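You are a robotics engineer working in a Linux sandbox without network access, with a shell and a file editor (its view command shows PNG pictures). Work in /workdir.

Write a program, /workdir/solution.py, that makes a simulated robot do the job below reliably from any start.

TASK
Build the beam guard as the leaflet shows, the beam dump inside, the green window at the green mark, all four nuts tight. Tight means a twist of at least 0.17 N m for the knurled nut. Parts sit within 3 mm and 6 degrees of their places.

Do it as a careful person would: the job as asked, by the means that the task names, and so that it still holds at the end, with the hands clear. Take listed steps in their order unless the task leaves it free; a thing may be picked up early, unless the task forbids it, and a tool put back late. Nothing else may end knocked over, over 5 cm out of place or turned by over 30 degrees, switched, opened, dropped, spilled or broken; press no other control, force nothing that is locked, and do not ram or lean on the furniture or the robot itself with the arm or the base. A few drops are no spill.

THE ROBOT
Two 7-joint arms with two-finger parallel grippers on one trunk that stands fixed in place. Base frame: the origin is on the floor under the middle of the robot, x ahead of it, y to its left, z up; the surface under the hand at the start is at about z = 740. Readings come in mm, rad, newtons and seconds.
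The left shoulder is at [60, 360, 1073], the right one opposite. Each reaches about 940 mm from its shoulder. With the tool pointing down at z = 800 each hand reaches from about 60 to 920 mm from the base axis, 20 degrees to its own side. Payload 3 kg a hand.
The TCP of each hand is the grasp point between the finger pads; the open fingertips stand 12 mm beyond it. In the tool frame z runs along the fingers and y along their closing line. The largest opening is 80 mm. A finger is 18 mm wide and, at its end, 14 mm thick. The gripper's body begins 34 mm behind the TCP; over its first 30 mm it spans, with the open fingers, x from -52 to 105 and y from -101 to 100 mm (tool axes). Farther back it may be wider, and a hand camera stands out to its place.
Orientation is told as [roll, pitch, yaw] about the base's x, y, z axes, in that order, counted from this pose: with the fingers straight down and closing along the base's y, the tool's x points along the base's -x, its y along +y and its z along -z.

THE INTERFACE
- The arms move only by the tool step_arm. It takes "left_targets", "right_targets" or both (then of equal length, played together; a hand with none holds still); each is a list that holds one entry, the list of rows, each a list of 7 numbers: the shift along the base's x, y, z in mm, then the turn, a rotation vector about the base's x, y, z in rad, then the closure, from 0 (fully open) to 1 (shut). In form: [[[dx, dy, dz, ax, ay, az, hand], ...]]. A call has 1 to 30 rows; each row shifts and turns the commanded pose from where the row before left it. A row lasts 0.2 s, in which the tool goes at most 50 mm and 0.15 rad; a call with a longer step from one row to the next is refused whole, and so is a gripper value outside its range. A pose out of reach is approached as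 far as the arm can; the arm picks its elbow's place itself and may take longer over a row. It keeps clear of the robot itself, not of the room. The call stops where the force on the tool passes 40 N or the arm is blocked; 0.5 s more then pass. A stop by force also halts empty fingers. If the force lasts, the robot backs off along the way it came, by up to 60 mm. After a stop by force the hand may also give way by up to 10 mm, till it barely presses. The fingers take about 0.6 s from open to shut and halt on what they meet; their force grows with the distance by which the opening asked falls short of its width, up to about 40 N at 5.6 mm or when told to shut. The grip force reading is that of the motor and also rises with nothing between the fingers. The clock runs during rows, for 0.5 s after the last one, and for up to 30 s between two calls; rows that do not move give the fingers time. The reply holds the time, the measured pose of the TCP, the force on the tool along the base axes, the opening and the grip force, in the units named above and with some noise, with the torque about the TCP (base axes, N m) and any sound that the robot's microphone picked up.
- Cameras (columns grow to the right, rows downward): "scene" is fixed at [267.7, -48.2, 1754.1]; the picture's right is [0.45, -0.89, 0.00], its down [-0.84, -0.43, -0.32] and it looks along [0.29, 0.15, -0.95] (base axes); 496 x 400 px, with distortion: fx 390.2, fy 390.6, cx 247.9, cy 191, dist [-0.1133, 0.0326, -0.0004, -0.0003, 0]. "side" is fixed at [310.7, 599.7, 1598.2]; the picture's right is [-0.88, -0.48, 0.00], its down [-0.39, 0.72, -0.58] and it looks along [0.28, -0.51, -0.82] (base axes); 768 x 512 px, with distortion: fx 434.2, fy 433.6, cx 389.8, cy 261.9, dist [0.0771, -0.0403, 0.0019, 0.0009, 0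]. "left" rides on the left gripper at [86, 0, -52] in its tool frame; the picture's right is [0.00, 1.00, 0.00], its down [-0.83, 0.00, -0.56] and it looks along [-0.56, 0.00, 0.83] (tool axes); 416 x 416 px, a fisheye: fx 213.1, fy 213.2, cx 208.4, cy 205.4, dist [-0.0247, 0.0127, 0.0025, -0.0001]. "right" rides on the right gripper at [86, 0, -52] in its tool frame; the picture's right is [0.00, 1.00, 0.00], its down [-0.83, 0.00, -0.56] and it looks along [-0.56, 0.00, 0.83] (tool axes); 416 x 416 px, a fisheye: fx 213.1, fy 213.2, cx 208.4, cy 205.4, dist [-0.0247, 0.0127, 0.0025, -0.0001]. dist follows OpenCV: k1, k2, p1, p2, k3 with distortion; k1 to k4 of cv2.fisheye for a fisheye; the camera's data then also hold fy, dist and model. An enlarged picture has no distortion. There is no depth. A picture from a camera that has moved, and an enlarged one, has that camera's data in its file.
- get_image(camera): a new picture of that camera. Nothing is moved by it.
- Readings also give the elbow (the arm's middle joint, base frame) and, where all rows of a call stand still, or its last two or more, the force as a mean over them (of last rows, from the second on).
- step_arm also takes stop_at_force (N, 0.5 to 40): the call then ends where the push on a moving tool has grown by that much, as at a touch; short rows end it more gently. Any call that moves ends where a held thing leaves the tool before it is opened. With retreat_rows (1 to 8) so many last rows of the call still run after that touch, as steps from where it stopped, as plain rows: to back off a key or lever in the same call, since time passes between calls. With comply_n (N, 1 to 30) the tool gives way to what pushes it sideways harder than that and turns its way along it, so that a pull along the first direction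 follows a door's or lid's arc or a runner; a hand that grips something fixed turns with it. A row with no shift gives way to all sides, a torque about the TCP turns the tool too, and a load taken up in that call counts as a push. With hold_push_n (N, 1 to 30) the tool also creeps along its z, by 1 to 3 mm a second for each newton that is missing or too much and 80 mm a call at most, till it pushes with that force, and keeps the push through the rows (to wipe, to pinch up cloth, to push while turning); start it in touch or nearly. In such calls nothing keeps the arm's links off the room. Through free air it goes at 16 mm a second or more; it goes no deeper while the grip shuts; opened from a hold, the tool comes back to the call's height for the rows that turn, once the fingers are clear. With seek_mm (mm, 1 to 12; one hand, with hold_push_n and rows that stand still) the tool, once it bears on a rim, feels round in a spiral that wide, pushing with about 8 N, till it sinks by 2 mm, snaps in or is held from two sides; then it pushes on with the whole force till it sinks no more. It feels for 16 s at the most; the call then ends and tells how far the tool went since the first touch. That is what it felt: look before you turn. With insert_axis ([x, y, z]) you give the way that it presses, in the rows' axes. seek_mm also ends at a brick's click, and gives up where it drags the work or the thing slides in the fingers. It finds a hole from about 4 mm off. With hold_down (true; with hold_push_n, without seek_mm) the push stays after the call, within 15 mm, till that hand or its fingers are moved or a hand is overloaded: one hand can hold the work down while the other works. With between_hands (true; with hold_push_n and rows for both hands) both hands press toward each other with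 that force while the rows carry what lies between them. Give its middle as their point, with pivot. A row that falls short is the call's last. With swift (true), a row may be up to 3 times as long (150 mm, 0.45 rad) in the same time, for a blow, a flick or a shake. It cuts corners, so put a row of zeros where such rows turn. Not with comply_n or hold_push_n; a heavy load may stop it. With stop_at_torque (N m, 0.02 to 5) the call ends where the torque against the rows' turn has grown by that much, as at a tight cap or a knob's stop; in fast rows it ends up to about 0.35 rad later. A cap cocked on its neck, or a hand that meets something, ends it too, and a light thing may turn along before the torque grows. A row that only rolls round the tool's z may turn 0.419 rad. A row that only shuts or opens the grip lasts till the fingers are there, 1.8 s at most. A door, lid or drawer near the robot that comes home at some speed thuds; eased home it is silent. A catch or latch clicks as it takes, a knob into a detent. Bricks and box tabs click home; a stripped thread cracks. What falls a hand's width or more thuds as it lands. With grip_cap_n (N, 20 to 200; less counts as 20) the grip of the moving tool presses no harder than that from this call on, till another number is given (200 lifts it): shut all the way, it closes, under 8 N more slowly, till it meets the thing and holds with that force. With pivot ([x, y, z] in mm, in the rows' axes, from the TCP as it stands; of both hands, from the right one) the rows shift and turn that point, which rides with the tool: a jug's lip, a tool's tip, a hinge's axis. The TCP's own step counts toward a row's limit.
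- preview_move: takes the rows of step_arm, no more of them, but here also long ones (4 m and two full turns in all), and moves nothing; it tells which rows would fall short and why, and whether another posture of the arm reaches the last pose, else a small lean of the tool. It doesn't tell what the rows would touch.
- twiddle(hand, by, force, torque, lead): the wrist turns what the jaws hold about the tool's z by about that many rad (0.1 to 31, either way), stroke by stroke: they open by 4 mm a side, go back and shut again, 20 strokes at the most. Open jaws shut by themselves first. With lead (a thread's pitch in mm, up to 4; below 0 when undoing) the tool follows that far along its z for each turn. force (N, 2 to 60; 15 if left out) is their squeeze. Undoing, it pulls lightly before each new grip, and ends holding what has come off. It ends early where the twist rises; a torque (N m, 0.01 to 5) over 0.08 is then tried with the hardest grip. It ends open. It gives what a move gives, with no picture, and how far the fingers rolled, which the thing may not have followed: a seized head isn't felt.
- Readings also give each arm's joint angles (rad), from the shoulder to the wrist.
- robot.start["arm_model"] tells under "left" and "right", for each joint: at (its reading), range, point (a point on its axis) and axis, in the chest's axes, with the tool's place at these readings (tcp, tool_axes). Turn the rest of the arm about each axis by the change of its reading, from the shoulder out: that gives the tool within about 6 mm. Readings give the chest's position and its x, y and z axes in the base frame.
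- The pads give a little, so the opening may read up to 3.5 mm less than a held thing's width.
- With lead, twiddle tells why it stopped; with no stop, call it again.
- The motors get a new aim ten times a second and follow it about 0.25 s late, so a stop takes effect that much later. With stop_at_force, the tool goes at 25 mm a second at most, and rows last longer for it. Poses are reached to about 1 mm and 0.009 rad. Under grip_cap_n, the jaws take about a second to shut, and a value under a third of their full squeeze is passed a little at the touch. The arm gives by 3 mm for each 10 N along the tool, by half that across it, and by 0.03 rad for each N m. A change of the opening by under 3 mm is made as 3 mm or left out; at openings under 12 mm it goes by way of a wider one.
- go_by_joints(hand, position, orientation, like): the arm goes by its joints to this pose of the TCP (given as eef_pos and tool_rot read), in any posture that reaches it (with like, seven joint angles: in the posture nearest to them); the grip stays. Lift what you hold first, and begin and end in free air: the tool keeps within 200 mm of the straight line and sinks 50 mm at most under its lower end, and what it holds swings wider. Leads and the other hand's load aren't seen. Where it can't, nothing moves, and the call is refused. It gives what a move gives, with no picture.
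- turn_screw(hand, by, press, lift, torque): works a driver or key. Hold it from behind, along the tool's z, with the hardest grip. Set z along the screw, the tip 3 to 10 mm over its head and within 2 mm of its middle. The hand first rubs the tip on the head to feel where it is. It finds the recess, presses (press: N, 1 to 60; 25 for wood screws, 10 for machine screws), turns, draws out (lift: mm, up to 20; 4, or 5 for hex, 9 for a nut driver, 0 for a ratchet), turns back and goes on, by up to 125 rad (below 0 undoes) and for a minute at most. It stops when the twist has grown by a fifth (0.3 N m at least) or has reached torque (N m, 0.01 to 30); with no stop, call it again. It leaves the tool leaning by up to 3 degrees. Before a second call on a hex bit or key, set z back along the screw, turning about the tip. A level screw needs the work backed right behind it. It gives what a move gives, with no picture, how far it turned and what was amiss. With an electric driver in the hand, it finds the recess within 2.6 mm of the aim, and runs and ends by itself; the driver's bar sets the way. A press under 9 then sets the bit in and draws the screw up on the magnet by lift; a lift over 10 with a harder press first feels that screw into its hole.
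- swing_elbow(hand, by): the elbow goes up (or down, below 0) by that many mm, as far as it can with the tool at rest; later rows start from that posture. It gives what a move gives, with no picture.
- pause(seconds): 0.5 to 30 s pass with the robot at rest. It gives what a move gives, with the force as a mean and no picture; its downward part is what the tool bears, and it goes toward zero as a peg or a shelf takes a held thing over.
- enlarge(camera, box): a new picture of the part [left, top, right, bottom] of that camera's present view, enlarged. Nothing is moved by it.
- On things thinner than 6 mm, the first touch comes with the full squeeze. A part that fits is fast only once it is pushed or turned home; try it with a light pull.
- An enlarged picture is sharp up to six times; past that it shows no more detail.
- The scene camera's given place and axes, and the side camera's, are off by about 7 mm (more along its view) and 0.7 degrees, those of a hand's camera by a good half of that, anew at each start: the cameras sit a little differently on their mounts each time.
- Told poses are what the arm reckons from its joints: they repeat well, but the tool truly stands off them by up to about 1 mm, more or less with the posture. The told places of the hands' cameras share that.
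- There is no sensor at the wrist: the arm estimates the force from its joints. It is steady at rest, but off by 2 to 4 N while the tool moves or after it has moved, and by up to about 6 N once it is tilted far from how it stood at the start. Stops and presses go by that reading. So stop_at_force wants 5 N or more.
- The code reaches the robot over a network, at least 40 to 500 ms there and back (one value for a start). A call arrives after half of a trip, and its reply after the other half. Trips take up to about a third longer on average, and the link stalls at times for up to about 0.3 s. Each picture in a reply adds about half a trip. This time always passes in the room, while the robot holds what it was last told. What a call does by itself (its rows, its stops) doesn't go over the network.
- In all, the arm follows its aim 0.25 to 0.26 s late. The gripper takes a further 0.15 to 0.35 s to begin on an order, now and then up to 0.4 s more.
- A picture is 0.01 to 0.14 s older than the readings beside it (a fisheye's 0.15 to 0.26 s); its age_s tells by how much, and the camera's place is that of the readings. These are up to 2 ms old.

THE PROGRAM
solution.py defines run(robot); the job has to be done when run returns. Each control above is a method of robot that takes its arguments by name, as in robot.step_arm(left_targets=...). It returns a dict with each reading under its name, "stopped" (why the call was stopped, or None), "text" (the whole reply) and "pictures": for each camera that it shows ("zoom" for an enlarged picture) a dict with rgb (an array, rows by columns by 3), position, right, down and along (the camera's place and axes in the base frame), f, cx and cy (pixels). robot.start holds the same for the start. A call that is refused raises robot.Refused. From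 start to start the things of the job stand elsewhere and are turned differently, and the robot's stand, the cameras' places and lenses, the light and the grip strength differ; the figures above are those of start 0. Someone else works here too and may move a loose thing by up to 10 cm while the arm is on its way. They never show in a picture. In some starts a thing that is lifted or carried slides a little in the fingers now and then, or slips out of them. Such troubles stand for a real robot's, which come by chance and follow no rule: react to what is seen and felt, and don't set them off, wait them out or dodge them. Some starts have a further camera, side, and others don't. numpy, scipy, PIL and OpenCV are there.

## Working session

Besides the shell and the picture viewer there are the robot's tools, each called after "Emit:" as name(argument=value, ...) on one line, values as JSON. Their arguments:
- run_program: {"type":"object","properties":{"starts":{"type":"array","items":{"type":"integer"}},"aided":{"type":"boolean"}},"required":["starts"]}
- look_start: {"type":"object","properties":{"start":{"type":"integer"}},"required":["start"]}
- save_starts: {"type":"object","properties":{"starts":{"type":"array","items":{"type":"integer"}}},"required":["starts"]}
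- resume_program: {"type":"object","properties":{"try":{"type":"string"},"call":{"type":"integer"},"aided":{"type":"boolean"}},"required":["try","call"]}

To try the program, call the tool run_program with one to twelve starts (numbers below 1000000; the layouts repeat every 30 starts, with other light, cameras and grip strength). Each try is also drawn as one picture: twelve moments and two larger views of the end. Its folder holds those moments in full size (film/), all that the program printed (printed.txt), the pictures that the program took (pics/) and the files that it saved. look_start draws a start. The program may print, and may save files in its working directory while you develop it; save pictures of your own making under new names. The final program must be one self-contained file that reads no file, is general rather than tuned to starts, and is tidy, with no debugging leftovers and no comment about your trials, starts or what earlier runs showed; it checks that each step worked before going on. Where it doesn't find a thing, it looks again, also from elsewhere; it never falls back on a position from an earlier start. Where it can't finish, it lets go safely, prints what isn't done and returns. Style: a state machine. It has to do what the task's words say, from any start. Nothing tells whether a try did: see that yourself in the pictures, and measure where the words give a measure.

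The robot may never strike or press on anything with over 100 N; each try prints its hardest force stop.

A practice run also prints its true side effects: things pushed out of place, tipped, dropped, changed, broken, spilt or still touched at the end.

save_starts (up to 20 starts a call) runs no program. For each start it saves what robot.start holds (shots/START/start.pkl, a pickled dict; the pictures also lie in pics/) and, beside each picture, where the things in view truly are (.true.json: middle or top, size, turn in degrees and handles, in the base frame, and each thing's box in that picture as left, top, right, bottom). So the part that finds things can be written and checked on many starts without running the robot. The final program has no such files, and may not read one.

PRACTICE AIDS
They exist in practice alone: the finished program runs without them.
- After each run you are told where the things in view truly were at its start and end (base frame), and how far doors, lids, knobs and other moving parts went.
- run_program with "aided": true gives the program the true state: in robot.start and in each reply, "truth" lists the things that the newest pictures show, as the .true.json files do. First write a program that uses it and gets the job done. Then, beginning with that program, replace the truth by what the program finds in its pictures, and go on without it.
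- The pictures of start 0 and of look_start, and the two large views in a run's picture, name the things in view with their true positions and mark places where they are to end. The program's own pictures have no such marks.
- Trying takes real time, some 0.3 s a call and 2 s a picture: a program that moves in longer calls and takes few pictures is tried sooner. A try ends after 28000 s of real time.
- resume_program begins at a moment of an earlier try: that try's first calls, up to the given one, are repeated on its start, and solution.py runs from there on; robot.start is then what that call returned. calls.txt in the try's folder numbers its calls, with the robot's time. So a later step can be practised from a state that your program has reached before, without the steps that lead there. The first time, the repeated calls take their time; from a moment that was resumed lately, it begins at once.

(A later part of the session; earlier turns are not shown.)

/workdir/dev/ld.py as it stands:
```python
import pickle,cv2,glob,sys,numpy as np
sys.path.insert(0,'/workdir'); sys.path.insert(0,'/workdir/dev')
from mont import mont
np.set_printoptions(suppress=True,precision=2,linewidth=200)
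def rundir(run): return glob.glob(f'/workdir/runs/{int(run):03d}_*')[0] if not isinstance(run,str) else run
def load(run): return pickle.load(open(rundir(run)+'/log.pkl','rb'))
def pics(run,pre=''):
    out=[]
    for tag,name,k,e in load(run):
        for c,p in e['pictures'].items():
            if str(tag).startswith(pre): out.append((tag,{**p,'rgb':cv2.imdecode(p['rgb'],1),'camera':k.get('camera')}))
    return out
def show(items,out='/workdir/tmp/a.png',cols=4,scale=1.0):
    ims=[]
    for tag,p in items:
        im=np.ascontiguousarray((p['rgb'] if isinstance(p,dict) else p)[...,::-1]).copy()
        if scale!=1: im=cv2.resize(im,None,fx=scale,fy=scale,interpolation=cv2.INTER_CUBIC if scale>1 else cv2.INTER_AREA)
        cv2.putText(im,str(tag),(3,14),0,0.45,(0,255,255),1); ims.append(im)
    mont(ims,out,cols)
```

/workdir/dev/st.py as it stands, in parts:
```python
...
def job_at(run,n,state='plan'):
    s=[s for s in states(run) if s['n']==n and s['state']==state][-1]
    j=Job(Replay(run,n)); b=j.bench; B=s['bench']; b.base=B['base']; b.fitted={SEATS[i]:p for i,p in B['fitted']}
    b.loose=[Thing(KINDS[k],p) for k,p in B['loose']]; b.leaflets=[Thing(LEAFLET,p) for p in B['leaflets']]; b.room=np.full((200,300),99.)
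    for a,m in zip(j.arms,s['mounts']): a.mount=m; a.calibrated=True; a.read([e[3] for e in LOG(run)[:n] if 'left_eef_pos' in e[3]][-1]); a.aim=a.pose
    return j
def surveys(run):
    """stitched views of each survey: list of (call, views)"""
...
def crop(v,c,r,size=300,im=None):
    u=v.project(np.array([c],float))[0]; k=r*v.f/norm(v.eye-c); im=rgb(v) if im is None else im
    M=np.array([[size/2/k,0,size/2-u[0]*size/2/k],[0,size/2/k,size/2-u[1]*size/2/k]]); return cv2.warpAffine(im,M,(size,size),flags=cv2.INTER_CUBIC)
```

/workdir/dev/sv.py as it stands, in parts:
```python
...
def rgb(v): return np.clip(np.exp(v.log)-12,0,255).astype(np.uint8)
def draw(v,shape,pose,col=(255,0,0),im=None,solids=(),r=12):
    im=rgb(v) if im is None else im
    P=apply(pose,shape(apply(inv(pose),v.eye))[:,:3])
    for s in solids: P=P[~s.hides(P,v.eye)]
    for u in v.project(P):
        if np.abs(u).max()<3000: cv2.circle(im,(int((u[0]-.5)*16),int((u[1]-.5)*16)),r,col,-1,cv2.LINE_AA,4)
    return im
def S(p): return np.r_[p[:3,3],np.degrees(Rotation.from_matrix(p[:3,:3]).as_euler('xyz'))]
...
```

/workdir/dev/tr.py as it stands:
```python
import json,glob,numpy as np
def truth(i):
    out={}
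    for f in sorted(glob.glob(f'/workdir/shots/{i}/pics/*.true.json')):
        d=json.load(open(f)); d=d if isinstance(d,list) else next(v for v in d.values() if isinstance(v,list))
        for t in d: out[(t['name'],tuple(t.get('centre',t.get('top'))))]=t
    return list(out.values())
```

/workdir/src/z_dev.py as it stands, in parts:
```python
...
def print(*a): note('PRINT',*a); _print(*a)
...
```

View /workdir/tmp/a.png

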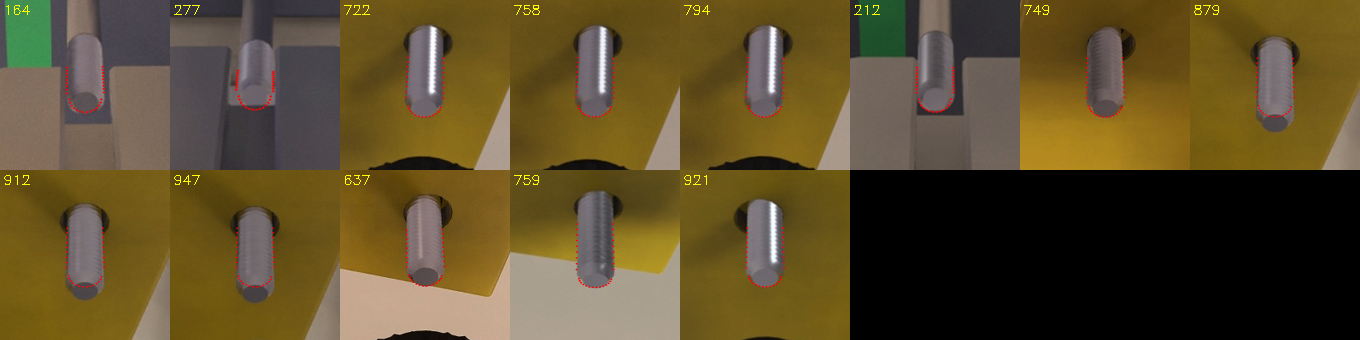

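```bash
cd /workdir/dev; echo "Kind.__repr__=lambda s:s.name" >> sv.py; cat > t27.py <<'EOF'
from st import *
run='018_start7'; out=[]
n,V=surveys(run)[-1]
out+=[('nut',crop(v,(526,8,747),70,260)) for v in V[:3]]
j=job_at(run,44)
for v in surveys(run)[0][1][2:]:
    im=rgb(v)
    for l in j.bench.leaflets: im=draw(v,leaflet_shape,l.pose,im=im,r=30)
    out.append(('leaf',cv2.resize(im,None,fx=.5,fy=.5,interpolation=cv2.INTER_AREA)))
print([S(l.pose).round() for l in j.bench.leaflets])
show(out,cols=5)
EOF
python3 t27.py; grep "parts" ../runs/018_start7/notes.txt | tail -4 | cut -c1-150;  grep -A40 "nut is not where" ../runs/018_start11/notes.txt | grep -v "base base\|stroke\|feel\|seat" | cut -c1-170 | head -14; grep "parts" ../runs/018_start11/notes.txt | tail -3 | cut -c1-100
```

```text
[array([ 793., -126.,  740.,    0.,    0.,    0.]), array([788., 518., 740.,  -0.,   0.,  -0.]), array([1050., -590.,  740.,    0.,    0.,    0.])]
1283 1860    parts nut[524  10 749  37] leaf [ 857. -122.    0.] [789. 515.  -0.] [1051. -561.   -0.]
1309 1897    parts nut[525  10 749  34] leaf [ 857. -121.    0.] [788. 514.  -0.] [1050. -590.    0.]
1335 1933    parts nut[526  10 749  32] leaf [1049.  133.    1.] [788. 517.  -0.] [1050. -624.    0.]
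1366 1977    parts nut[526   7 750  14] leaf [ 857. -122.    0.] [789. 518.  -0.]
552 1002 PRINT The nut is not where it was seen.
552 1002    loose nut 0.24 [358.06  88.46 739.09  -1.64   0.  ] d [-4.78  1.64  4.36 -0.  ]
552 1002 == SEARCH
573 1027    hunt 0.28 12s
573 1027    strays nut
573 1027 == PICK nut left [285.04 -20.73 753.47   0.    -0.    -0.  ] -> [ 556.45   57.37  884.52    0.     -0.   -127.03] strain 3.5
583 1065    loose nut 0.92 [285.18 -20.88 753.97  -0.    -0.  ] d [ 0.14 -0.15  0.5  -0.  ]
587 1074    loose nut 0.85 [284.82 -21.03 754.67   0.    -0.  ] d [-0.36 -0.15  0.7  -0.  ]
593 1085 == INSERT
598 1092    load nut 0.93 [ 2.7  -0.25 -2.26  0.07  1.63  0.04]
604 1102 PRINT The nut stops 7 mm over its place.
610 1106    load nut 0.92 [ 2.7  -0.11 -2.26  0.    1.65  0.04]
617 1118 PRINT The nut stops 8 mm over its place.
623 1122    load nut 0.92 [ 2.71 -0.07 -2.21  0.02  1.7   0.07]
830 1496    parts nut[653 -41 749  89] leaf [815.  36.  -1.]
856 1536    parts nut[930 254 755   0] leaf [813.  34.  -2.] [1050. -382.    0.]
882 1574    parts nut[ 544 -517  753   35] leaf [813.  33.  -2.] [1050. -337.    0.] [789. 556.  -0.
```

View /workdir/tmp/a.png

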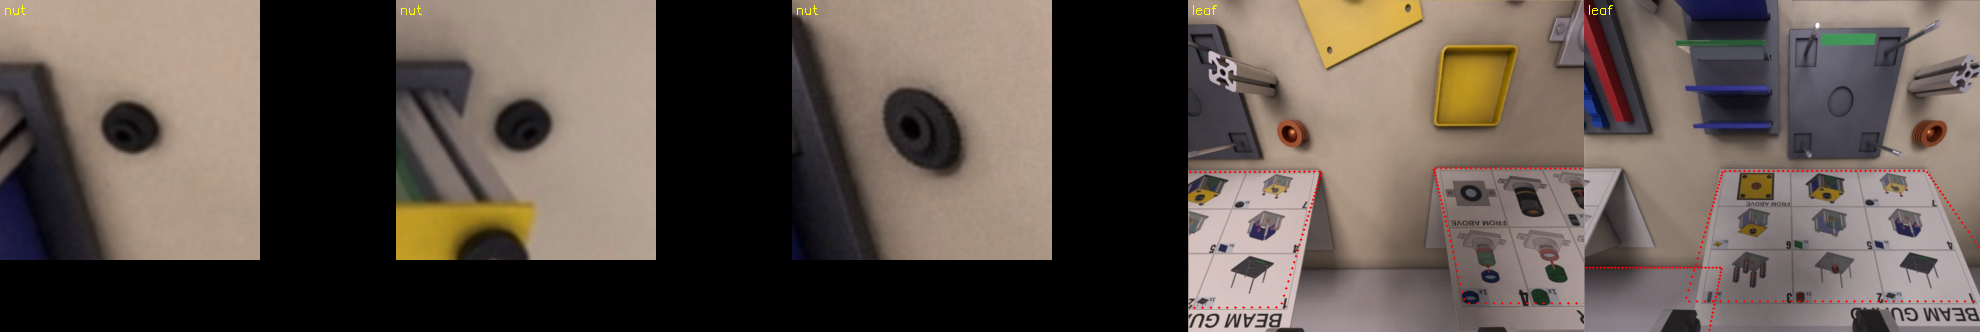

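```bash
cd /workdir; wc -l src/*; cat mk.sh; cat src/a_geometry.py src/b_vision.py
```

```text
  123 src/a_geometry.py
  224 src/b_vision.py
  176 src/c_kit.py
  164 src/d_arm.py
  221 src/e_bench.py
  164 src/f_plan.py
  426 src/g_job.py
   21 src/y_ex.py
   89 src/z_dev.py
 1608 total
cd /workdir/src; cat a_*.py b_*.py c_*.py d_*.py e_*.py f_*.py g_*.py $1 | sed "s/^MODE=0/MODE=${2:-0}/" > ../solution.py; python3 -c "import sys; sys.path.insert(0,'/workdir'); import solution"
"""Builds the beam guard: dump, posts, panels, window, roof, nuts.

Lengths are in mm, angles in rad. Poses are 4 x 4 matrices with z up: a part's origin is the middle of its top, a hand's
is its TCP, with the fingers closing along y and the camera on the -x side.
"""
from dataclasses import dataclass
from enum import Enum, auto
from functools import cache
from itertools import groupby, product
from typing import Callable

import cv2
import numpy as np
from numpy.linalg import inv, norm
from scipy import fft, ndimage
from scipy.spatial.transform import Rotation

TABLE = 740.0
QUARTER = np.pi / 2


# ---------------------------------------------------------------- geometry

def frame(x=0.0, y=0.0, z=0.0, yaw=0.0, pitch=0.0, roll=0.0):
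    pose = np.eye(4)
    pose[:3, :3] = Rotation.from_euler("xyz", [roll, pitch, yaw]).as_matrix()
    pose[:3, 3] = x, y, z
    return pose


def twist(step):
    pose = frame(*step[:3])
    pose[:3, :3] = Rotation.from_rotvec(step[3:]).as_matrix()
    return pose


def untwist(pose):
    return np.r_[pose[:3, 3], Rotation.from_matrix(pose[:3, :3]).as_rotvec()]


def apply(pose, points):
    return np.asarray(points, float) @ pose[:3, :3].T + pose[:3, 3]


def raised(pose, dz):
    return frame(z=dz) @ pose


def at_height(pose, z):
    return raised(pose, z - pose[2, 3])


def backed(hand, distance):
    """The hand drawn back as steeply as is possible with a part between its fingers."""
    return frame(*distance * unit((0, 0, 1) - hand[2, 1] * hand[:3, 1])) @ hand


def yaw_of(pose):
    return np.arctan2(pose[1, 0] - pose[0, 1], pose[0, 0] + pose[1, 1])


def tilt_of(pose):
    return np.arccos(np.clip(pose[2, 2], -1, 1))


def angle_between(a, b):
    return np.arccos(np.clip(((a[..., :3, :3] * b[..., :3, :3]).sum((-1, -2)) - 1) / 2, -1, 1))


def apart(a, b):
    return norm(a[:2, 3] - b[:2, 3])


def wrap(angle, period=2 * np.pi):
    return (angle + period / 2) % period - period / 2


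def unit(v):
    return v / np.maximum(norm(v, axis=-1, keepdims=True), 1e-9)


def corners(half):
    return np.array(list(product((-1, 1), repeat=3))) * np.asarray(half, float)


@dataclass
class Solid:
    """A box whose edges along z are rounded."""
    pose: np.ndarray
    half: tuple
    radius: float = 0.0

    def moved(self, pose):
        return Solid(pose @ self.pose, self.half, self.radius)

    def distance(self, points):
        out = np.abs((points - self.pose[:3, 3]) @ self.pose[:3, :3]) - self.half
        aside = norm(np.maximum(out[..., :2] + self.radius, 0), axis=-1) - self.radius
        return np.where(out[..., 2] > 0, np.hypot(np.maximum(aside, 0), out[..., 2]), aside)

    def hides(self, points, eye):
        origin = (eye - self.pose[:3, 3]) @ self.pose[:3, :3]
        ray = (points - eye) @ self.pose[:3, :3]
        ray[np.abs(ray) < 1e-9] = 1e-9
        half = np.array(self.half) - 0.15 * self.radius * np.array([1, 1, 0])
        a, b = (-half - origin) / ray, (half - origin) / ray
        enter, leave = np.minimum(a, b).max(1), np.maximum(a, b).min(1)
        return (enter < leave) & (leave > 0) & (enter < 1 - 4 / norm(ray, axis=1))

    def skin(self, pitch=8.0):
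        axes = [np.linspace(-h, h, int(2 * h / pitch) + 2) for h in self.half]
        points = np.stack(np.meshgrid(*axes), -1).reshape(-1, 3)
        points = points[(np.abs(points) >= np.array(self.half) - 1e-6).any(1)]
        core = np.clip(points[:, :2], self.radius - np.array(self.half[:2]), np.array(self.half[:2]) - self.radius)
        out = points[:, :2] - core
        points[:, :2] = core + unit(out) * np.minimum(norm(out, axis=1, keepdims=True), self.radius)
        return apply(self.pose, points)


def upright(x, y, low, high, hx, hy, radius=0.0):
    return Solid(frame(x, y, (low + high) / 2), (hx, hy, (high - low) / 2), radius)


# ---------------------------------------------------------------- edge models
# An edge model has one row for each point: place, direction, and the tone of colour that grows to its left.

ANY = np.zeros(3)
LIGHT = np.ones(3) / 3
DARK = -LIGHT
RED = np.array([1.0, -0.5, -0.5])
GREEN = np.array([-0.5, 1.0, -0.5])
BLUE = np.array([-0.5, -0.5, 1.0])
YELLOW = -BLUE


def line(a, b, tone, pitch=3.0):
    a, b = np.array(a, float), np.array(b, float)
    n = max(1, round(norm(b - a) / pitch))
    along = (np.arange(n)[:, None] + 0.5) / n
    return np.hstack([a + along * (b - a), np.tile(np.r_[unit(b - a), tone], (n, 1))])


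def polygon(xy, z, tone, pitch=3.0):
    return np.vstack([line([*xy[i - 1], z], [*xy[i], z], tone, pitch) for i in range(len(xy))])


def rectangle(x, y, hx, hy):
    return [(x - hx, y - hy), (x + hx, y - hy), (x + hx, y + hy), (x - hx, y + hy)]


def circle(x, y, z, r, tone, n=36):
    a = (np.arange(n) + 0.5) * 2 * np.pi / n
    c, s = np.cos(a), np.sin(a)
    return np.column_stack([x + r * c, y + r * s, z + 0 * a, -s, c, 0 * a, np.tile(tone, (n, 1))])


def flanks(x, y, low, high, r, eye, tone, pitch=3.0):
    d = eye[:2] - (x, y)
    toward, aside = np.arctan2(d[1], d[0]), np.arccos(r / max(norm(d), r))
    right, left = ((x + r * np.cos(toward + s * aside), y + r * np.sin(toward + s * aside)) for s in (1, -1))
    return np.vstack([line([*right, low], [*right, high], tone, pitch), line([*left, high], [*left, low], tone, pitch)])


def block(half, top, eye, tone, pitch, creases=False):
    """The outline of a box as the eye sees it, and on request the edges within that outline."""
    half, middle = np.array(half, float), np.array([0, 0, top - half[2]])
    faces = [sign * axis for axis in np.eye(3) for sign in (1, -1)]
    shown = [(eye - middle) @ face > half @ np.abs(face) for face in faces]
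    edges = [np.empty((0, 9))]
    for (i, face), (j, other) in product(enumerate(faces), repeat=2):
        if shown[i] and face @ other == 0 and (not shown[j] or (creases and i < j)):
            at, along = middle + (face + other) * half, np.cross(face, other) * (half - 0.7)
            edges.append(line(at - along, at + along, ANY if shown[j] else tone, min(pitch, norm(along) / (5 if creases else 2))))
    return np.vstack(edges)


def drum(r, low, high, eye, tone, n=48):
    """The outline of a cylinder as the eye sees it."""
    edges = [flanks(0, 0, low + 1, high - 1, r, eye, tone, 2)] if norm(eye[:2]) > r + 0.3 * abs(eye[2]) else []
    for z, up in ((high, 1), (low, -1)):
        rim = circle(0, 0, z, r, tone, n)
        wall = ((eye - rim[:, :3])[:, :2] * rim[:, :2]).sum(1) > 0
        cap = (eye[2] - z) * up > 0
        rim[:, 3:6] *= up if cap else -up
        edges.append(rim[wall != cap])
    return np.vstack(edges)


def moved(pose, edges):
    return np.hstack([apply(pose, edges[:, :3]), edges[:, 3:6] @ pose[:3, :3].T, edges[:, 6:]])


# ---------------------------------------------------------------- pictures

MOUNT = frame(-86.4, 0, 52.0, QUARTER) @ frame(roll=np.pi - np.arcsin(0.5627))


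class View:
    """An undistorted picture, in the logarithm of its colours, from a hand's camera."""

    def __init__(self, log, f, centre, hand, mount):
        self.log, self.f, self.centre, self.hand = log, f, np.array(centre), hand
        self.pose = hand @ mount
        self.screen = []     # the solids of the hand that were in the way

    @property
    def eye(self):
        return self.pose[:3, 3]

    def project(self, points):
        q = (points - self.eye) @ self.pose[:3, :3]
        return q[..., :2] / np.maximum(q[..., 2:], 1e-3) * self.f + self.centre

    def shows(self, points):
        at = self.project(points)
        return np.minimum(at, self.log.shape[1::-1] - at).min(-1) > 3

    def sample(self, points, blur=0.0):
        grid = np.clip(self.project(points) - 0.5, -9, 9999).astype(np.float32).reshape(len(points), -1, 2)
        log = cv2.GaussianBlur(self.log, (0, 0), blur) if blur > 0.6 else self.log
        return cv2.remap(log, grid, None, cv2.INTER_LINEAR, borderMode=cv2.BORDER_REPLICATE).reshape(points.shape)


def stitch(tiles, mount):
    """Joins overlapping views that were taken from one place."""
    f = tiles[0].f
    low = np.min([-tile.centre / tile.f for tile in tiles], 0)
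    high = np.max([(tile.log.shape[1::-1] - tile.centre) / tile.f for tile in tiles], 0)
    rays = np.stack(np.meshgrid(*(np.arange(a + 0.5 / f, b, 1 / f) for a, b in zip(low, high))), -1)
    total, weights = 0, 0
    for tile in tiles:
        at = (rays * tile.f + tile.centre).astype(np.float32)
        weight = np.maximum(np.minimum(at, tile.log.shape[1::-1] - at).min(-1, keepdims=True), 1e-6)
        total += weight * cv2.remap(tile.log, at - 0.5, None, cv2.INTER_LINEAR, borderMode=cv2.BORDER_REPLICATE)
        weights += weight
    return View((total / weights).astype(np.float32), f, -low * f, tiles[0].hand, mount)


def match_edges(view, shape, pose, reach, solids):
    """For each visible point of the shape: where it is, which way is across, how far off the nearest edge in the picture
    lies, how clear that edge is, and the size of a pixel there."""
    edges = moved(pose, shape(apply(inv(pose), view.eye)))
    edges = edges[view.shows(edges[:, :3])]
    for solid in [*solids, *view.screen]:
        edges = edges[~solid.hides(edges[:, :3], view.eye)]
    if len(edges) == 0:
        return np.empty((0, 9))
    points, along, tone = edges[:, :3], edges[:, 3:6], edges[:, 6:]
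    ray = points - view.eye
    side = unit(np.cross(along, ray))
    pixel = (ray @ view.pose[:3, 2]) ** 2 / norm(ray, axis=1) / view.f
    half = np.maximum(reach, 2.5 * pixel)
    n = int(np.clip(np.ceil(np.median(half / pixel) / 0.8), 4, 24))
    across = (np.arange(-n - 3, n + 4) * (half / n)[:, None])[:, :, None, None] * side[:, None, None]
    ahead = (np.arange(-2, 3) * np.maximum(pixel, 0.2)[:, None])[:, None, :, None] * unit(np.cross(ray, side))[:, None, None]
    profile = view.sample(points[:, None, None] + across + ahead).mean(2)
    slope = (2 * (profile[:, 3:-1] - profile[:, 1:-3]) + profile[:, 4:] - profile[:, :-4]) / 3
    rise = np.where(tone.any(1)[:, None], (slope * tone[:, None]).sum(2), norm(slope, axis=2) / 1.7)
    peaks = np.where((rise[:, 1:-1] >= rise[:, :-2]) & (rise[:, 1:-1] > rise[:, 2:]), rise[:, 1:-1], -1)
    i, k = np.arange(len(edges)), np.argmax(peaks * np.exp(-0.7 * (np.arange(-n, n + 1) / n) ** 2), 1)
    a, b, c = rise[i, k], rise[i, k + 1], rise[i, k + 2]
    offset = (k - n + np.clip(0.5 * (a - c) / np.minimum(a - 2 * b + c, -1e-9), -0.5, 0.5)) * half / n
    return np.column_stack([points, side, offset, np.clip(peaks[i, k] / 0.06 - 0.5, 0, 1), pixel])


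def leverage(matches, pose):
    """How far each matched point moves across its edge for a small step of the pose."""
    normal = matches[:, 3:6] @ pose[:3, :3]
    return np.hstack([normal, np.cross(apply(inv(pose), matches[:, :3]), normal)])


def solve(jacobian, matches, reach, error, spread):
    """A robust step toward the edges, held back by a prior, and the share of the points that then lie on an edge."""
    offset, weight, pixel = matches[:, 6:].T
    scale, firm = np.maximum(reach / 3, 0.7 * pixel), 1 / np.maximum(spread, 1e-7) ** 2
    step = np.zeros(len(spread))
    for soft in (4, 2, 1, 1, 1):
        w = weight / (1 + ((jacobian @ step - offset) / (soft * scale)) ** 2) ** 2 / (3 * scale) ** 2
        step = np.linalg.solve(jacobian.T @ (w[:, None] * jacobian) + np.diag(firm), jacobian.T @ (w * offset) - firm * error)
    return step, np.mean(weight * (np.abs(jacobian @ step - offset) < np.maximum(max(0.4, reach / 3), pixel)))


def fit(views, shape, guess, spread, reaches, solids=()):
    """The pose near the guess at which the shape lies on the pictures' edges, and its support from 0 to 1."""
    pose, support = guess, 0.0
    for reach in reaches:
        matches = np.vstack([match_edges(view, shape, pose, reach, solids) for view in views])
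        if len(matches) < 20:
            return guess, 0.0
        step, support = solve(leverage(matches, pose), matches, reach, untwist(inv(guess) @ pose), np.array(spread))
        pose = pose @ twist(step)
    return pose, support


def fit_mount(views, shape, pose):
    """Finds where the camera sits on its hand from views of one level thing. Gives that, the thing's pose and the support."""
    error, spread = np.eye(4), np.array([50, 50, 0, 0, 0, 1, 3, 3, 3, 0.006, 0.006, 0.006])
    for reach in (10, 8, 5, 3, 1.5, 1, 0.7):
        for view in views:
            view.pose = view.hand @ MOUNT @ error
        matches = [match_edges(view, shape, pose, reach, ()) for view in views]
        jacobian = np.vstack([np.hstack([leverage(m, pose), -leverage(m, view.pose)]) for m, view in zip(matches, views)])
        step, support = solve(jacobian, np.vstack(matches), reach, np.r_[np.zeros(6), untwist(error)], spread)
        pose, error = pose @ twist(step[:6]), error @ twist(step[6:])
    return MOUNT @ error, pose, support


def level_grid(area, z, cell):
    x, y = np.meshgrid(np.arange(area[0], area[2], cell), np.arange(area[1], area[3], cell), indexing="ij")
    return np.stack([x, y, np.full_like(x, z)], -1)


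def scan(view, edges, kind, area, count):
    """The places and turns in the area at which a flat edge model best matches the view, the best first."""
    z, radius, cell = np.median(edges[:, 2]), norm(edges[:, :2], axis=1).max(), kind.cell
    grid = level_grid(np.array(area) + radius * np.array([-1, -1, 1, 1]), z, cell)
    colour, shown = view.sample(grid, 0.4 * cell * view.f / (view.eye[2] - z)), view.shows(grid)
    if kind.paint is not None:
        painted = ((colour - np.median(colour[shown], 0)) @ kind.paint > 0.25).astype(np.uint8)
        shown &= cv2.dilate(painted, np.ones((5, 5))) > 0
    slope = (cv2.Sobel(colour, -1, 0, 1) + 1j * cv2.Sobel(colour, -1, 1, 0)) * shown[..., None] / 4
    size, layers = [fft.next_fast_len(n) for n in shown.shape], []
    for tone in np.unique(edges[:, 6:], axis=0):
        power = 1 if tone.any() else 2
        field = slope @ tone if tone.any() else (slope ** 2).mean(2)
        field /= np.maximum(np.abs(field), 0.12 ** power)
        layers.append((edges[(edges[:, 6:] == tone).all(1)], power, fft.fft2(field.astype(np.complex64), size)))
    yaws = np.linspace(0, kind.period, max(1, round(kind.period * radius / cell / 2)), endpoint=False)
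    best, best_yaw = np.zeros(size), np.zeros(size)
    for yaw in yaws:
        spectrum = 0
        for part, power, field in layers:
            at = (part[:, 0] + 1j * part[:, 1]) * np.exp(1j * yaw) / cell
            stamp = np.zeros(size, np.complex64)
            np.add.at(stamp, (np.round(at.real).astype(int), np.round(at.imag).astype(int)),
                      (1j * (part[:, 3] + 1j * part[:, 4]) * np.exp(1j * yaw)) ** power)
            spectrum = spectrum + field * fft.fft2(stamp).conj()
        score = fft.ifft2(spectrum).real / len(edges)
        best_yaw[score > best] = yaw
        best = np.maximum(best, score)
    rim = int(radius / cell)
    best, best_yaw, grid = (a[rim:len(shown) - rim, rim:shown.shape[1] - rim] for a in (best, best_yaw, grid))
    peaks = np.argwhere((best > 0.2) & (best == cv2.dilate(np.ascontiguousarray(best), np.ones((11, 11)))))
    peaks = sorted(map(tuple, peaks), key=lambda peak: -best[peak])[:count]
    return [(frame(*grid[peak][:2], 0, best_yaw[peak]), best[peak]) for peak in peaks]
```

```bash
cd /workdir; cat src/c_kit.py src/d_arm.py
```

```text
# ---------------------------------------------------------------- the kit

PLATE_TOP = TABLE + 14
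RODS = [(62, 62), (-62, 62), (-62, -62), (62, -62)]
ROD_TOP = 125.0
SLOT = [(3.1, 15), (3.1, 11.8), (7.05, 11.8), (7.05, 9.95), (3.4, 5.9), (-3.4, 5.9), (-7.05, 9.95), (-7.05, 11.8),
        (-3.1, 11.8), (-3.1, 15), (-12, 15), (-14.1, 14.1), (-15, 12)]
QUARTERS = [frame(yaw=k * QUARTER) for k in range(4)]
PROFILE = np.vstack([polygon([apply(turn, [x, y, 0])[:2] for turn in QUARTERS for x, y in SLOT], 0, ANY, 2),
                     circle(0, 0, 0, 3.4, DARK, 12)])
MARK = polygon(rectangle(0, -76, 40, 6), 0, GREEN)


def rod_shape(eye):
    return np.vstack([flanks(0, 0, 30, ROD_TOP - 18, 3, eye, ANY, 8), flanks(0, 0, ROD_TOP - 15, ROD_TOP - 2, 3, eye, ANY, 2),
                      circle(0, 0, ROD_TOP, 2, ANY, 10)])


def base_shape(eye):
    return np.vstack([block((88, 88, 7), 0, eye, DARK, 6), MARK,
                      *(moved(frame(x, y), rod_shape(eye - (x, y, 0))) for x, y in RODS)])


def dump_shape(eye):
    edges = [drum(20, -36, 0, eye, RED)]
    if eye[2] > 0:
        edges.append(circle(0, 0, 0, 13, DARK, 24))
    return np.vstack(edges)


def post_shape(eye):
    edges = [moved(frame(z=0 if eye[2] > 0 else -110), PROFILE) if abs(eye[2] + 55) > 55 + 0.2 * norm(eye[:2]) else np.empty((0, 9))]
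    for turn in QUARTERS:
        ahead, aside, _ = eye @ turn[:3, :3]
        if ahead > 15 + 0.2 * abs(eye[2]):
            face = [line([15, y, -108], [15, y, -2], ANY, 8) for y in (-3.1, 3.1)]
            face += [line([15, 4 * s, z], [15, 12 * s, z], ANY, 1.5) for s in (-1, 1) for z in (0, -110)
                     if (eye[2] - z) * (z + 55) < 11 * norm(eye[:2])]
            edges.append(moved(turn, np.vstack(face)))
        if (ahead > 15) != (aside > 15):
            rounding = flanks(12, 12, -108, -2, 3, np.array([ahead, aside]), ANY, 6)
            edges.append(moved(turn, rounding[rounding[:, :2].sum(1) > 24]))
    return np.vstack(edges)


def roof_shape(eye):
    return np.vstack([block((79, 79, 2.5), -26, eye, YELLOW, 6), drum(25, -26, 0, eye, BLUE),
                      *(circle(x, y, -26, 4, ANY, 8) for x, y in RODS)])


def nut_shape(eye):
    knurl, collar = upright(0, 0, -10, 0, 12, 12, 12), drum(7, -14, -10, eye, DARK, 30)
    edges = [drum(12.15, -10, 0, eye, DARK, 60), collar[~knurl.hides(collar[:, :3], eye) & (collar[:, 2] < -11)]]
    if abs(eye[2] + 7) > 7:
        edges.append(circle(0, 0, 0 if eye[2] > 0 else -14, 3.25, ANY, 12))
    return np.vstack(edges)


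def leaflet_shape(eye):
    face = [(-96.5, -210, 0), (0, -210, 265), (0, 210, 265), (-96.5, 210, 0)]
    return np.vstack([line(face[i - 1], face[i], ANY, 10) for i in range(4)])


@dataclass(eq=False)
class Kind:
    name: str
    shape: Callable          # its edge model, given the eye's place
    outline: np.ndarray      # a flat edge model to scan for
    cell: float              # the grid of that scan
    solids: list
    top: float               # the height of its origin while it waits to be used
    period: float            # the turn after which it is the same again; 0 if it is round
    width: float = 0.0       # between the fingers
    play: float = 0.0        # left between it and each open finger
    depth: float = 0.0       # of the TCP under its top
    sure: float = 0.42       # the support from which it counts as seen
    paint: np.ndarray = None  # a tone that it must show
    patch: np.ndarray = None  # points that have its colour
    two_ended: bool = False  # is the same upside down

    @property
    def opening(self):
        return self.width + 2 * self.play

    @property
    def middle(self):
        return self.solids[0].pose[:3, 3]

    def overturned(self):
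        return frame(*2 * self.middle, pitch=np.pi)

    def turns(self):
        """The ways in which the part is the same again."""
        turns = [frame(yaw=yaw) for yaw in np.arange(0, 6.28, self.period or np.pi / 12)]
        return np.array(turns + [self.overturned() @ turn for turn in turns if self.two_ended])

    def grip(self, lean):
        """The pose of the hand on the part. A leaning hand holds a pane toward its corner."""
        aside = 41 * np.sin(lean) if self.width < 10 else 0
        return frame(aside, 0, -self.depth - 6, pitch=lean) @ frame(z=6)

    def like(self, pose, other):
        """The same part, with its pose told so that it is turned about as the other pose is."""
        poses = pose @ self.turns()
        pose = poses[np.argmin(angle_between(poses, other))]
        return pose if self.period else pose @ frame(yaw=yaw_of(inv(pose) @ other))


def pane_kind(name, tone):
    outline = np.vstack([line([-53, y, 0], [53, y, 0], ANY) for y in (-2.5, 2.5)])
    return Kind(name, lambda eye: block((53, 2.3, 52), 0, eye, tone, 4, creases=True), outline, 1.5,
                [upright(0, 0, -104, 0, 53, 2.5)], TABLE + 110, np.pi, 5, 6.5, 6, 0.3, tone,
                line([-50, 0, -1], [50, 0, -1], ANY)[:, :3], two_ended=True)


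BASE = Kind("base", base_shape, np.vstack([polygon(rectangle(0, 0, 88, 88), 0, DARK, 6), MARK]), 3.5,
            [upright(0, 0, -14, 0, 88, 88), *(upright(x, y, 0, ROD_TOP, 3, 3, 3) for x, y in RODS)], PLATE_TOP, 2 * np.pi)
DUMP = Kind("beam dump", dump_shape, np.vstack([circle(0, 0, 0, 20, RED), circle(0, 0, 0, 13, DARK, 18)]), 2,
            [upright(0, 0, -36, 0, 20, 20, 20)], TABLE + 36, 0, 40, 9, 12, 0.4, RED, circle(0, 0, 0, 16, ANY)[:, :3])
POST = Kind("post", post_shape, PROFILE, 1.25, [upright(0, 0, -110, 0, 15, 15, 3)], TABLE + 110, QUARTER, 30, 10, 8,
            two_ended=True)
PANEL, WINDOW = pane_kind("blue panel", BLUE), pane_kind("green window", GREEN)
ROOF = Kind("roof", roof_shape, polygon(rectangle(0, 0, 79, 79), -26, YELLOW, 6), 3,
            [upright(0, 0, -31, -26, 79, 79), upright(0, 0, -26, 0, 25, 25, 25)], TABLE + 31, QUARTER, 50, 10, 10, 0.42,
            YELLOW)
NUT = Kind("nut", nut_shape, circle(0, 0, -3, 12.5, DARK), 2, [upright(0, 0, -14, 0, 12.5, 12.5, 12.5)], TABLE + 14, 0, 24, 7.5, -0.5, 0.3,
           None, circle(0, 0, -5, 7, ANY)[:, :3])
LEAFLET = Kind("leaflet", leaflet_shape,
               np.vstack([line([-96.5, 210, 0], [-96.5, -210, 0], BLUE, 8),
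                          *(line([-96.5, y - 25, 0], [-96.5, y + 25, 0], BLUE, 4) for y in (-240, 240))]), 5,
               [Solid(frame(-48.2, 0, 132.5, pitch=0.349) @ frame(75), (75, 210, 141))], TABLE, 2 * np.pi)
PARTS = (POST, PANEL, WINDOW, ROOF, DUMP, NUT)


@dataclass(eq=False)
class Seat:
    """A part's place on the base."""
    kind: Kind
    pose: np.ndarray
    entry: float             # how far the part slides down from where it begins to engage
    thread: float = 0.0      # how far it is then screwed on


STEPS = [[Seat(DUMP, frame(z=30), 6)],
         [Seat(POST, frame(x, y, 105), 130) for x, y in RODS],
         [Seat(PANEL, turn @ frame(0, -62, 104), 105) for turn in QUARTERS[1:]],
         [Seat(WINDOW, frame(0, -62, 104), 105)],
         [Seat(ROOF, frame(z=136), 20)],
         [Seat(NUT, frame(x, y, 124), 9, 6) for x, y in RODS]]
SEATS = [seat for step in STEPS for seat in step]


@dataclass(eq=False)
class Thing:
    kind: Kind
    pose: np.ndarray
    shifted: bool = False    # has been stood on a free spot

    @property
    def middle(self):
        return apply(self.pose, self.kind.middle)

    @property
    def tipped(self):
        return tilt_of(self.pose) > 0.3

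    def solids(self):
        return [solid.moved(self.pose) for solid in self.kind.solids]

    def skin(self):
        return np.vstack([solid.skin() for solid in self.solids()])

    def corners(self):
        return np.vstack([apply(solid.pose, corners(solid.half)) for solid in self.solids()])


# ---------------------------------------------------------------- the arms

class Setback(Exception):
    """A step did not work out."""


HAND = [upright(0, 0, 34, 100, 31, 101, 10), upright(41, 0, 34, 85, 11, 22), upright(-70, 0, 34, 80, 35, 18),
        upright(0, 0, 100, 135, 45, 90, 45), upright(0, 0, 135, 260, 52, 52, 52)]
HAND_SKIN = np.vstack([solid.skin() for solid in HAND])


def fingers(gap):
    return [finger for s in (-1, 1) for finger in (upright(0, s * (gap / 2 + 7), -12, 8, 9, 7),
                                                   upright(0, s * (gap / 2 + 15), 8, 34, 10, 11))]


@cache
def hand_skin(gap):
    return np.vstack([HAND_SKIN, *(finger.skin(5) for finger in fingers(gap))])


class Arm:
    def __init__(self, robot, side):
        model = robot.start["arm_model"][side]
        self.robot, self.side, self.lens = robot, side, robot.start["pictures"][side]
        self.shoulder = np.add(robot.start["chest position"], model["point"][0])
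        self.roll_middle = np.mean(model["range"][6]) * np.sign(model["axis"][6][2])
        self.roll_limit = np.ptp(model["range"][6]) / 2 - 0.3
        self.outward = np.sign(self.shoulder[1])
        self.mount, self.calibrated, self.closure = MOUNT, False, 0.0
        self.load = None     # the held thing, with its pose in the hand
        self.read(robot.start)
        self.aim = self.pose

    def read(self, reply):
        self.pose = frame(*reply[self.side + "_eef_pos"], *reply[self.side + "_tool_rot"][::-1])
        self.gap, self.squeeze = reply[self.side + "_finger_gap"], reply[self.side + "_grasp_force"]

    def middle_yaw(self, pose):
        """The yaw of the hand at this place with the last joint in the middle of its range."""
        x, y, _ = apply(pose, [0, 0, 207]) - self.shoulder
        return np.arctan2(y, x) + self.roll_middle

    def roll(self, pose):
        return wrap(yaw_of(pose) - self.middle_yaw(pose))

    def span_slack(self, pose):
        """By how much the wrist lies within the arm's reach, as far as the elbow and the wrist's bend allow."""
        wrist = (apply(pose, [0, 0, 207]) - self.shoulder) @ pose[:3, :3]
        span = np.hypot(norm(wrist[:2]) - 88, wrist[2])
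        forearm = np.arccos(np.clip((span ** 2 + 393 ** 2 - 327 ** 2) / (2 * 393 * span), -1, 1)) + 0.21
        bend = np.arctan2(norm(wrist[:2]) - 88, -wrist[2]) - forearm
        return min(706 - span, span - 235, 400 * (bend + 0.3))

    def slack(self, pose):
        return min(self.span_slack(pose), 200 * (self.roll_limit - abs(self.roll(pose))))

    def within_reach(self, pose):
        for _ in range(40):
            if self.span_slack(pose) < 0:
                out = pose[:2, 3] - self.shoulder[:2]
                pose = frame(*unit(out) * 5 * np.sign(550 - norm(out))) @ pose
        return pose

    def path(self, start, goal, step, turn):
        """Poses along the straight way, which turns the way round that the last joint allows."""
        yaws = [self.middle_yaw(pose) + self.roll(pose) for pose in (start, goal)]
        leans = [untwist(frame(yaw=-yaw) @ pose)[3:] for yaw, pose in zip(yaws, (start, goal))]
        shift, angle = goal[:3, 3] - start[:3, 3], np.hypot(yaws[1] - yaws[0], norm(leans[1] - leans[0]))
        n = int(max(1, np.ceil(norm(shift) / step), np.ceil(angle / turn)))
        return [frame(*(start[:3, 3] + t * shift), (1 - t) * yaws[0] + t * yaws[1])
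                @ twist(np.r_[0, 0, 0, (1 - t) * leans[0] + t * leans[1]]) for t in np.linspace(0, 1, n + 1)]

    def move(self, goal, step=40.0, turn=0.14, rest=0, **stops):
        """Goes straight to the goal. Tells whether one of the given stops ended the move."""
        poses = self.path(self.aim, goal, step, turn)
        rows = [[*(b - a)[:3, 3].tolist(), *untwist(b @ inv(a))[3:].tolist(), self.closure] for a, b in zip(poses, poses[1:])]
        rows += [[0] * 6 + [self.closure]] * rest
        for first in range(0, len(rows), 30):
            reply = self.robot.step_arm(**{self.side + "_targets": [rows[first:first + 30]]}, **stops)
            self.read(reply)
            short = any("out of reach" in key for key in reply)
            if self.load and not self.holds(self.load.kind):
                self.aim = self.pose
                raise Setback(f"the {self.load.kind.name} has slipped out")
            if reply["stopped"] or short:
                break
        else:
            error = untwist(inv(goal) @ self.pose)
            self.aim = goal @ twist(0.2 * error) if norm(error[:3]) < 3 else self.pose
            return False
        self.aim = self.pose
        if short or "asked" not in reply["stopped"]:
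            raise Setback(f"the {self.side} arm was held up ({reply['stopped'] or 'out of reach'})")
        if "stop_at_force" in stops:
            way = unit((goal - poses[0])[:3, 3])
            self.aim = frame(*way * (way @ (self.pose - goal)[:3, 3])) @ goal
        return True

    def feel(self, goal, force, step=3.0):
        """Goes gently to the goal, and tells how far short of it it met something. A touch counts when it repeats."""
        back, touch = unit((self.aim - goal)[:3, 3]), np.inf
        while self.move(goal, step, stop_at_force=force):
            short = back @ (self.pose - goal)[:3, 3]
            if short > touch - 1.5 or short < 1.5:
                return short
            touch = short
            self.move(frame(*back * (short + 3)) @ goal)
        return 0.0

    def settle(self, goal):
        for _ in range(3):
            self.move(goal, step=12, rest=2)
            if apart(self.pose, goal) < 0.4:
                break
            self.aim = self.aim @ twist(0.6 * untwist(inv(self.aim) @ self.pose))

    def raise_elbow(self):
        self.read(self.robot.swing_elbow(hand=self.side, by=300))
        self.aim = self.pose

    def open_to(self, gap):
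        self.closure, self.load = float(np.clip(1 - gap / 80, 0, 1)), None
        self.move(self.aim, rest=1)

    def holds(self, kind):
        return -3.5 < self.gap - kind.width < 2

    def solids(self, load=True):
        """What hides things from the hand's camera."""
        own = [HAND[0], *fingers(self.gap), *(self.load.solids() if load and self.load else [])]
        return [solid.moved(self.pose) for solid in own]

    def skin(self):
        return np.vstack([hand_skin(round(self.gap)), *([self.load.skin()] if self.load else [])])

    def window(self, low, high):
        """An enlarged picture between two directions of view, given as tangents."""
        rays = np.stack(np.meshgrid(*np.linspace(low, high, 5).T), -1)
        radius = np.maximum(norm(rays, axis=-1, keepdims=True), 1e-9)
        angle = np.arctan(radius)
        at = rays / radius * angle * np.polyval([*self.lens["dist"][::-1], 1], angle ** 2) * self.lens["f"]
        at += (self.lens["cx"], self.lens["cy"])
        box = np.clip([at[:, 0, 0].max(), at[0, :, 1].max(), at[:, -1, 0].min(), at[-1, :, 1].min()], 0, len(self.lens["rgb"]))
        picture = self.robot.enlarge(camera=self.side, box=[round(edge) for edge in box])["pictures"]["zoom"]
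        hand = self.pose.copy()
        axes = np.column_stack([picture[name] for name in ("right", "down", "along")])
        hand[:3, :3] = Rotation.from_matrix(axes @ MOUNT[:3, :3].T).as_matrix()
        log = np.log(picture["rgb"].astype(np.float32) + 12)
        view = View(log, picture["f"], (picture["cx"], picture["cy"]), hand, self.mount)
        view.screen = self.solids()
        return view

    def look(self, points, margin):
        """An enlarged picture that shows the points and so many mm round them."""
        seen = apply(inv(self.pose @ self.mount), points)
        depth = np.maximum(seen[:, 2:], 20)
        low, high = ((seen[:, :2] - margin) / depth).min(0), ((seen[:, :2] + margin) / depth).max(0)
        return self.window(np.clip(low, -1.3, 0.7), np.clip(high, -0.9, (1.3, 0.95)))

    def overview(self):
        return stitch([self.window((x, y), (x + 1, y + 1)) for x in (-0.95, -0.05) for y in (-1.2, -0.6)], self.mount)
```

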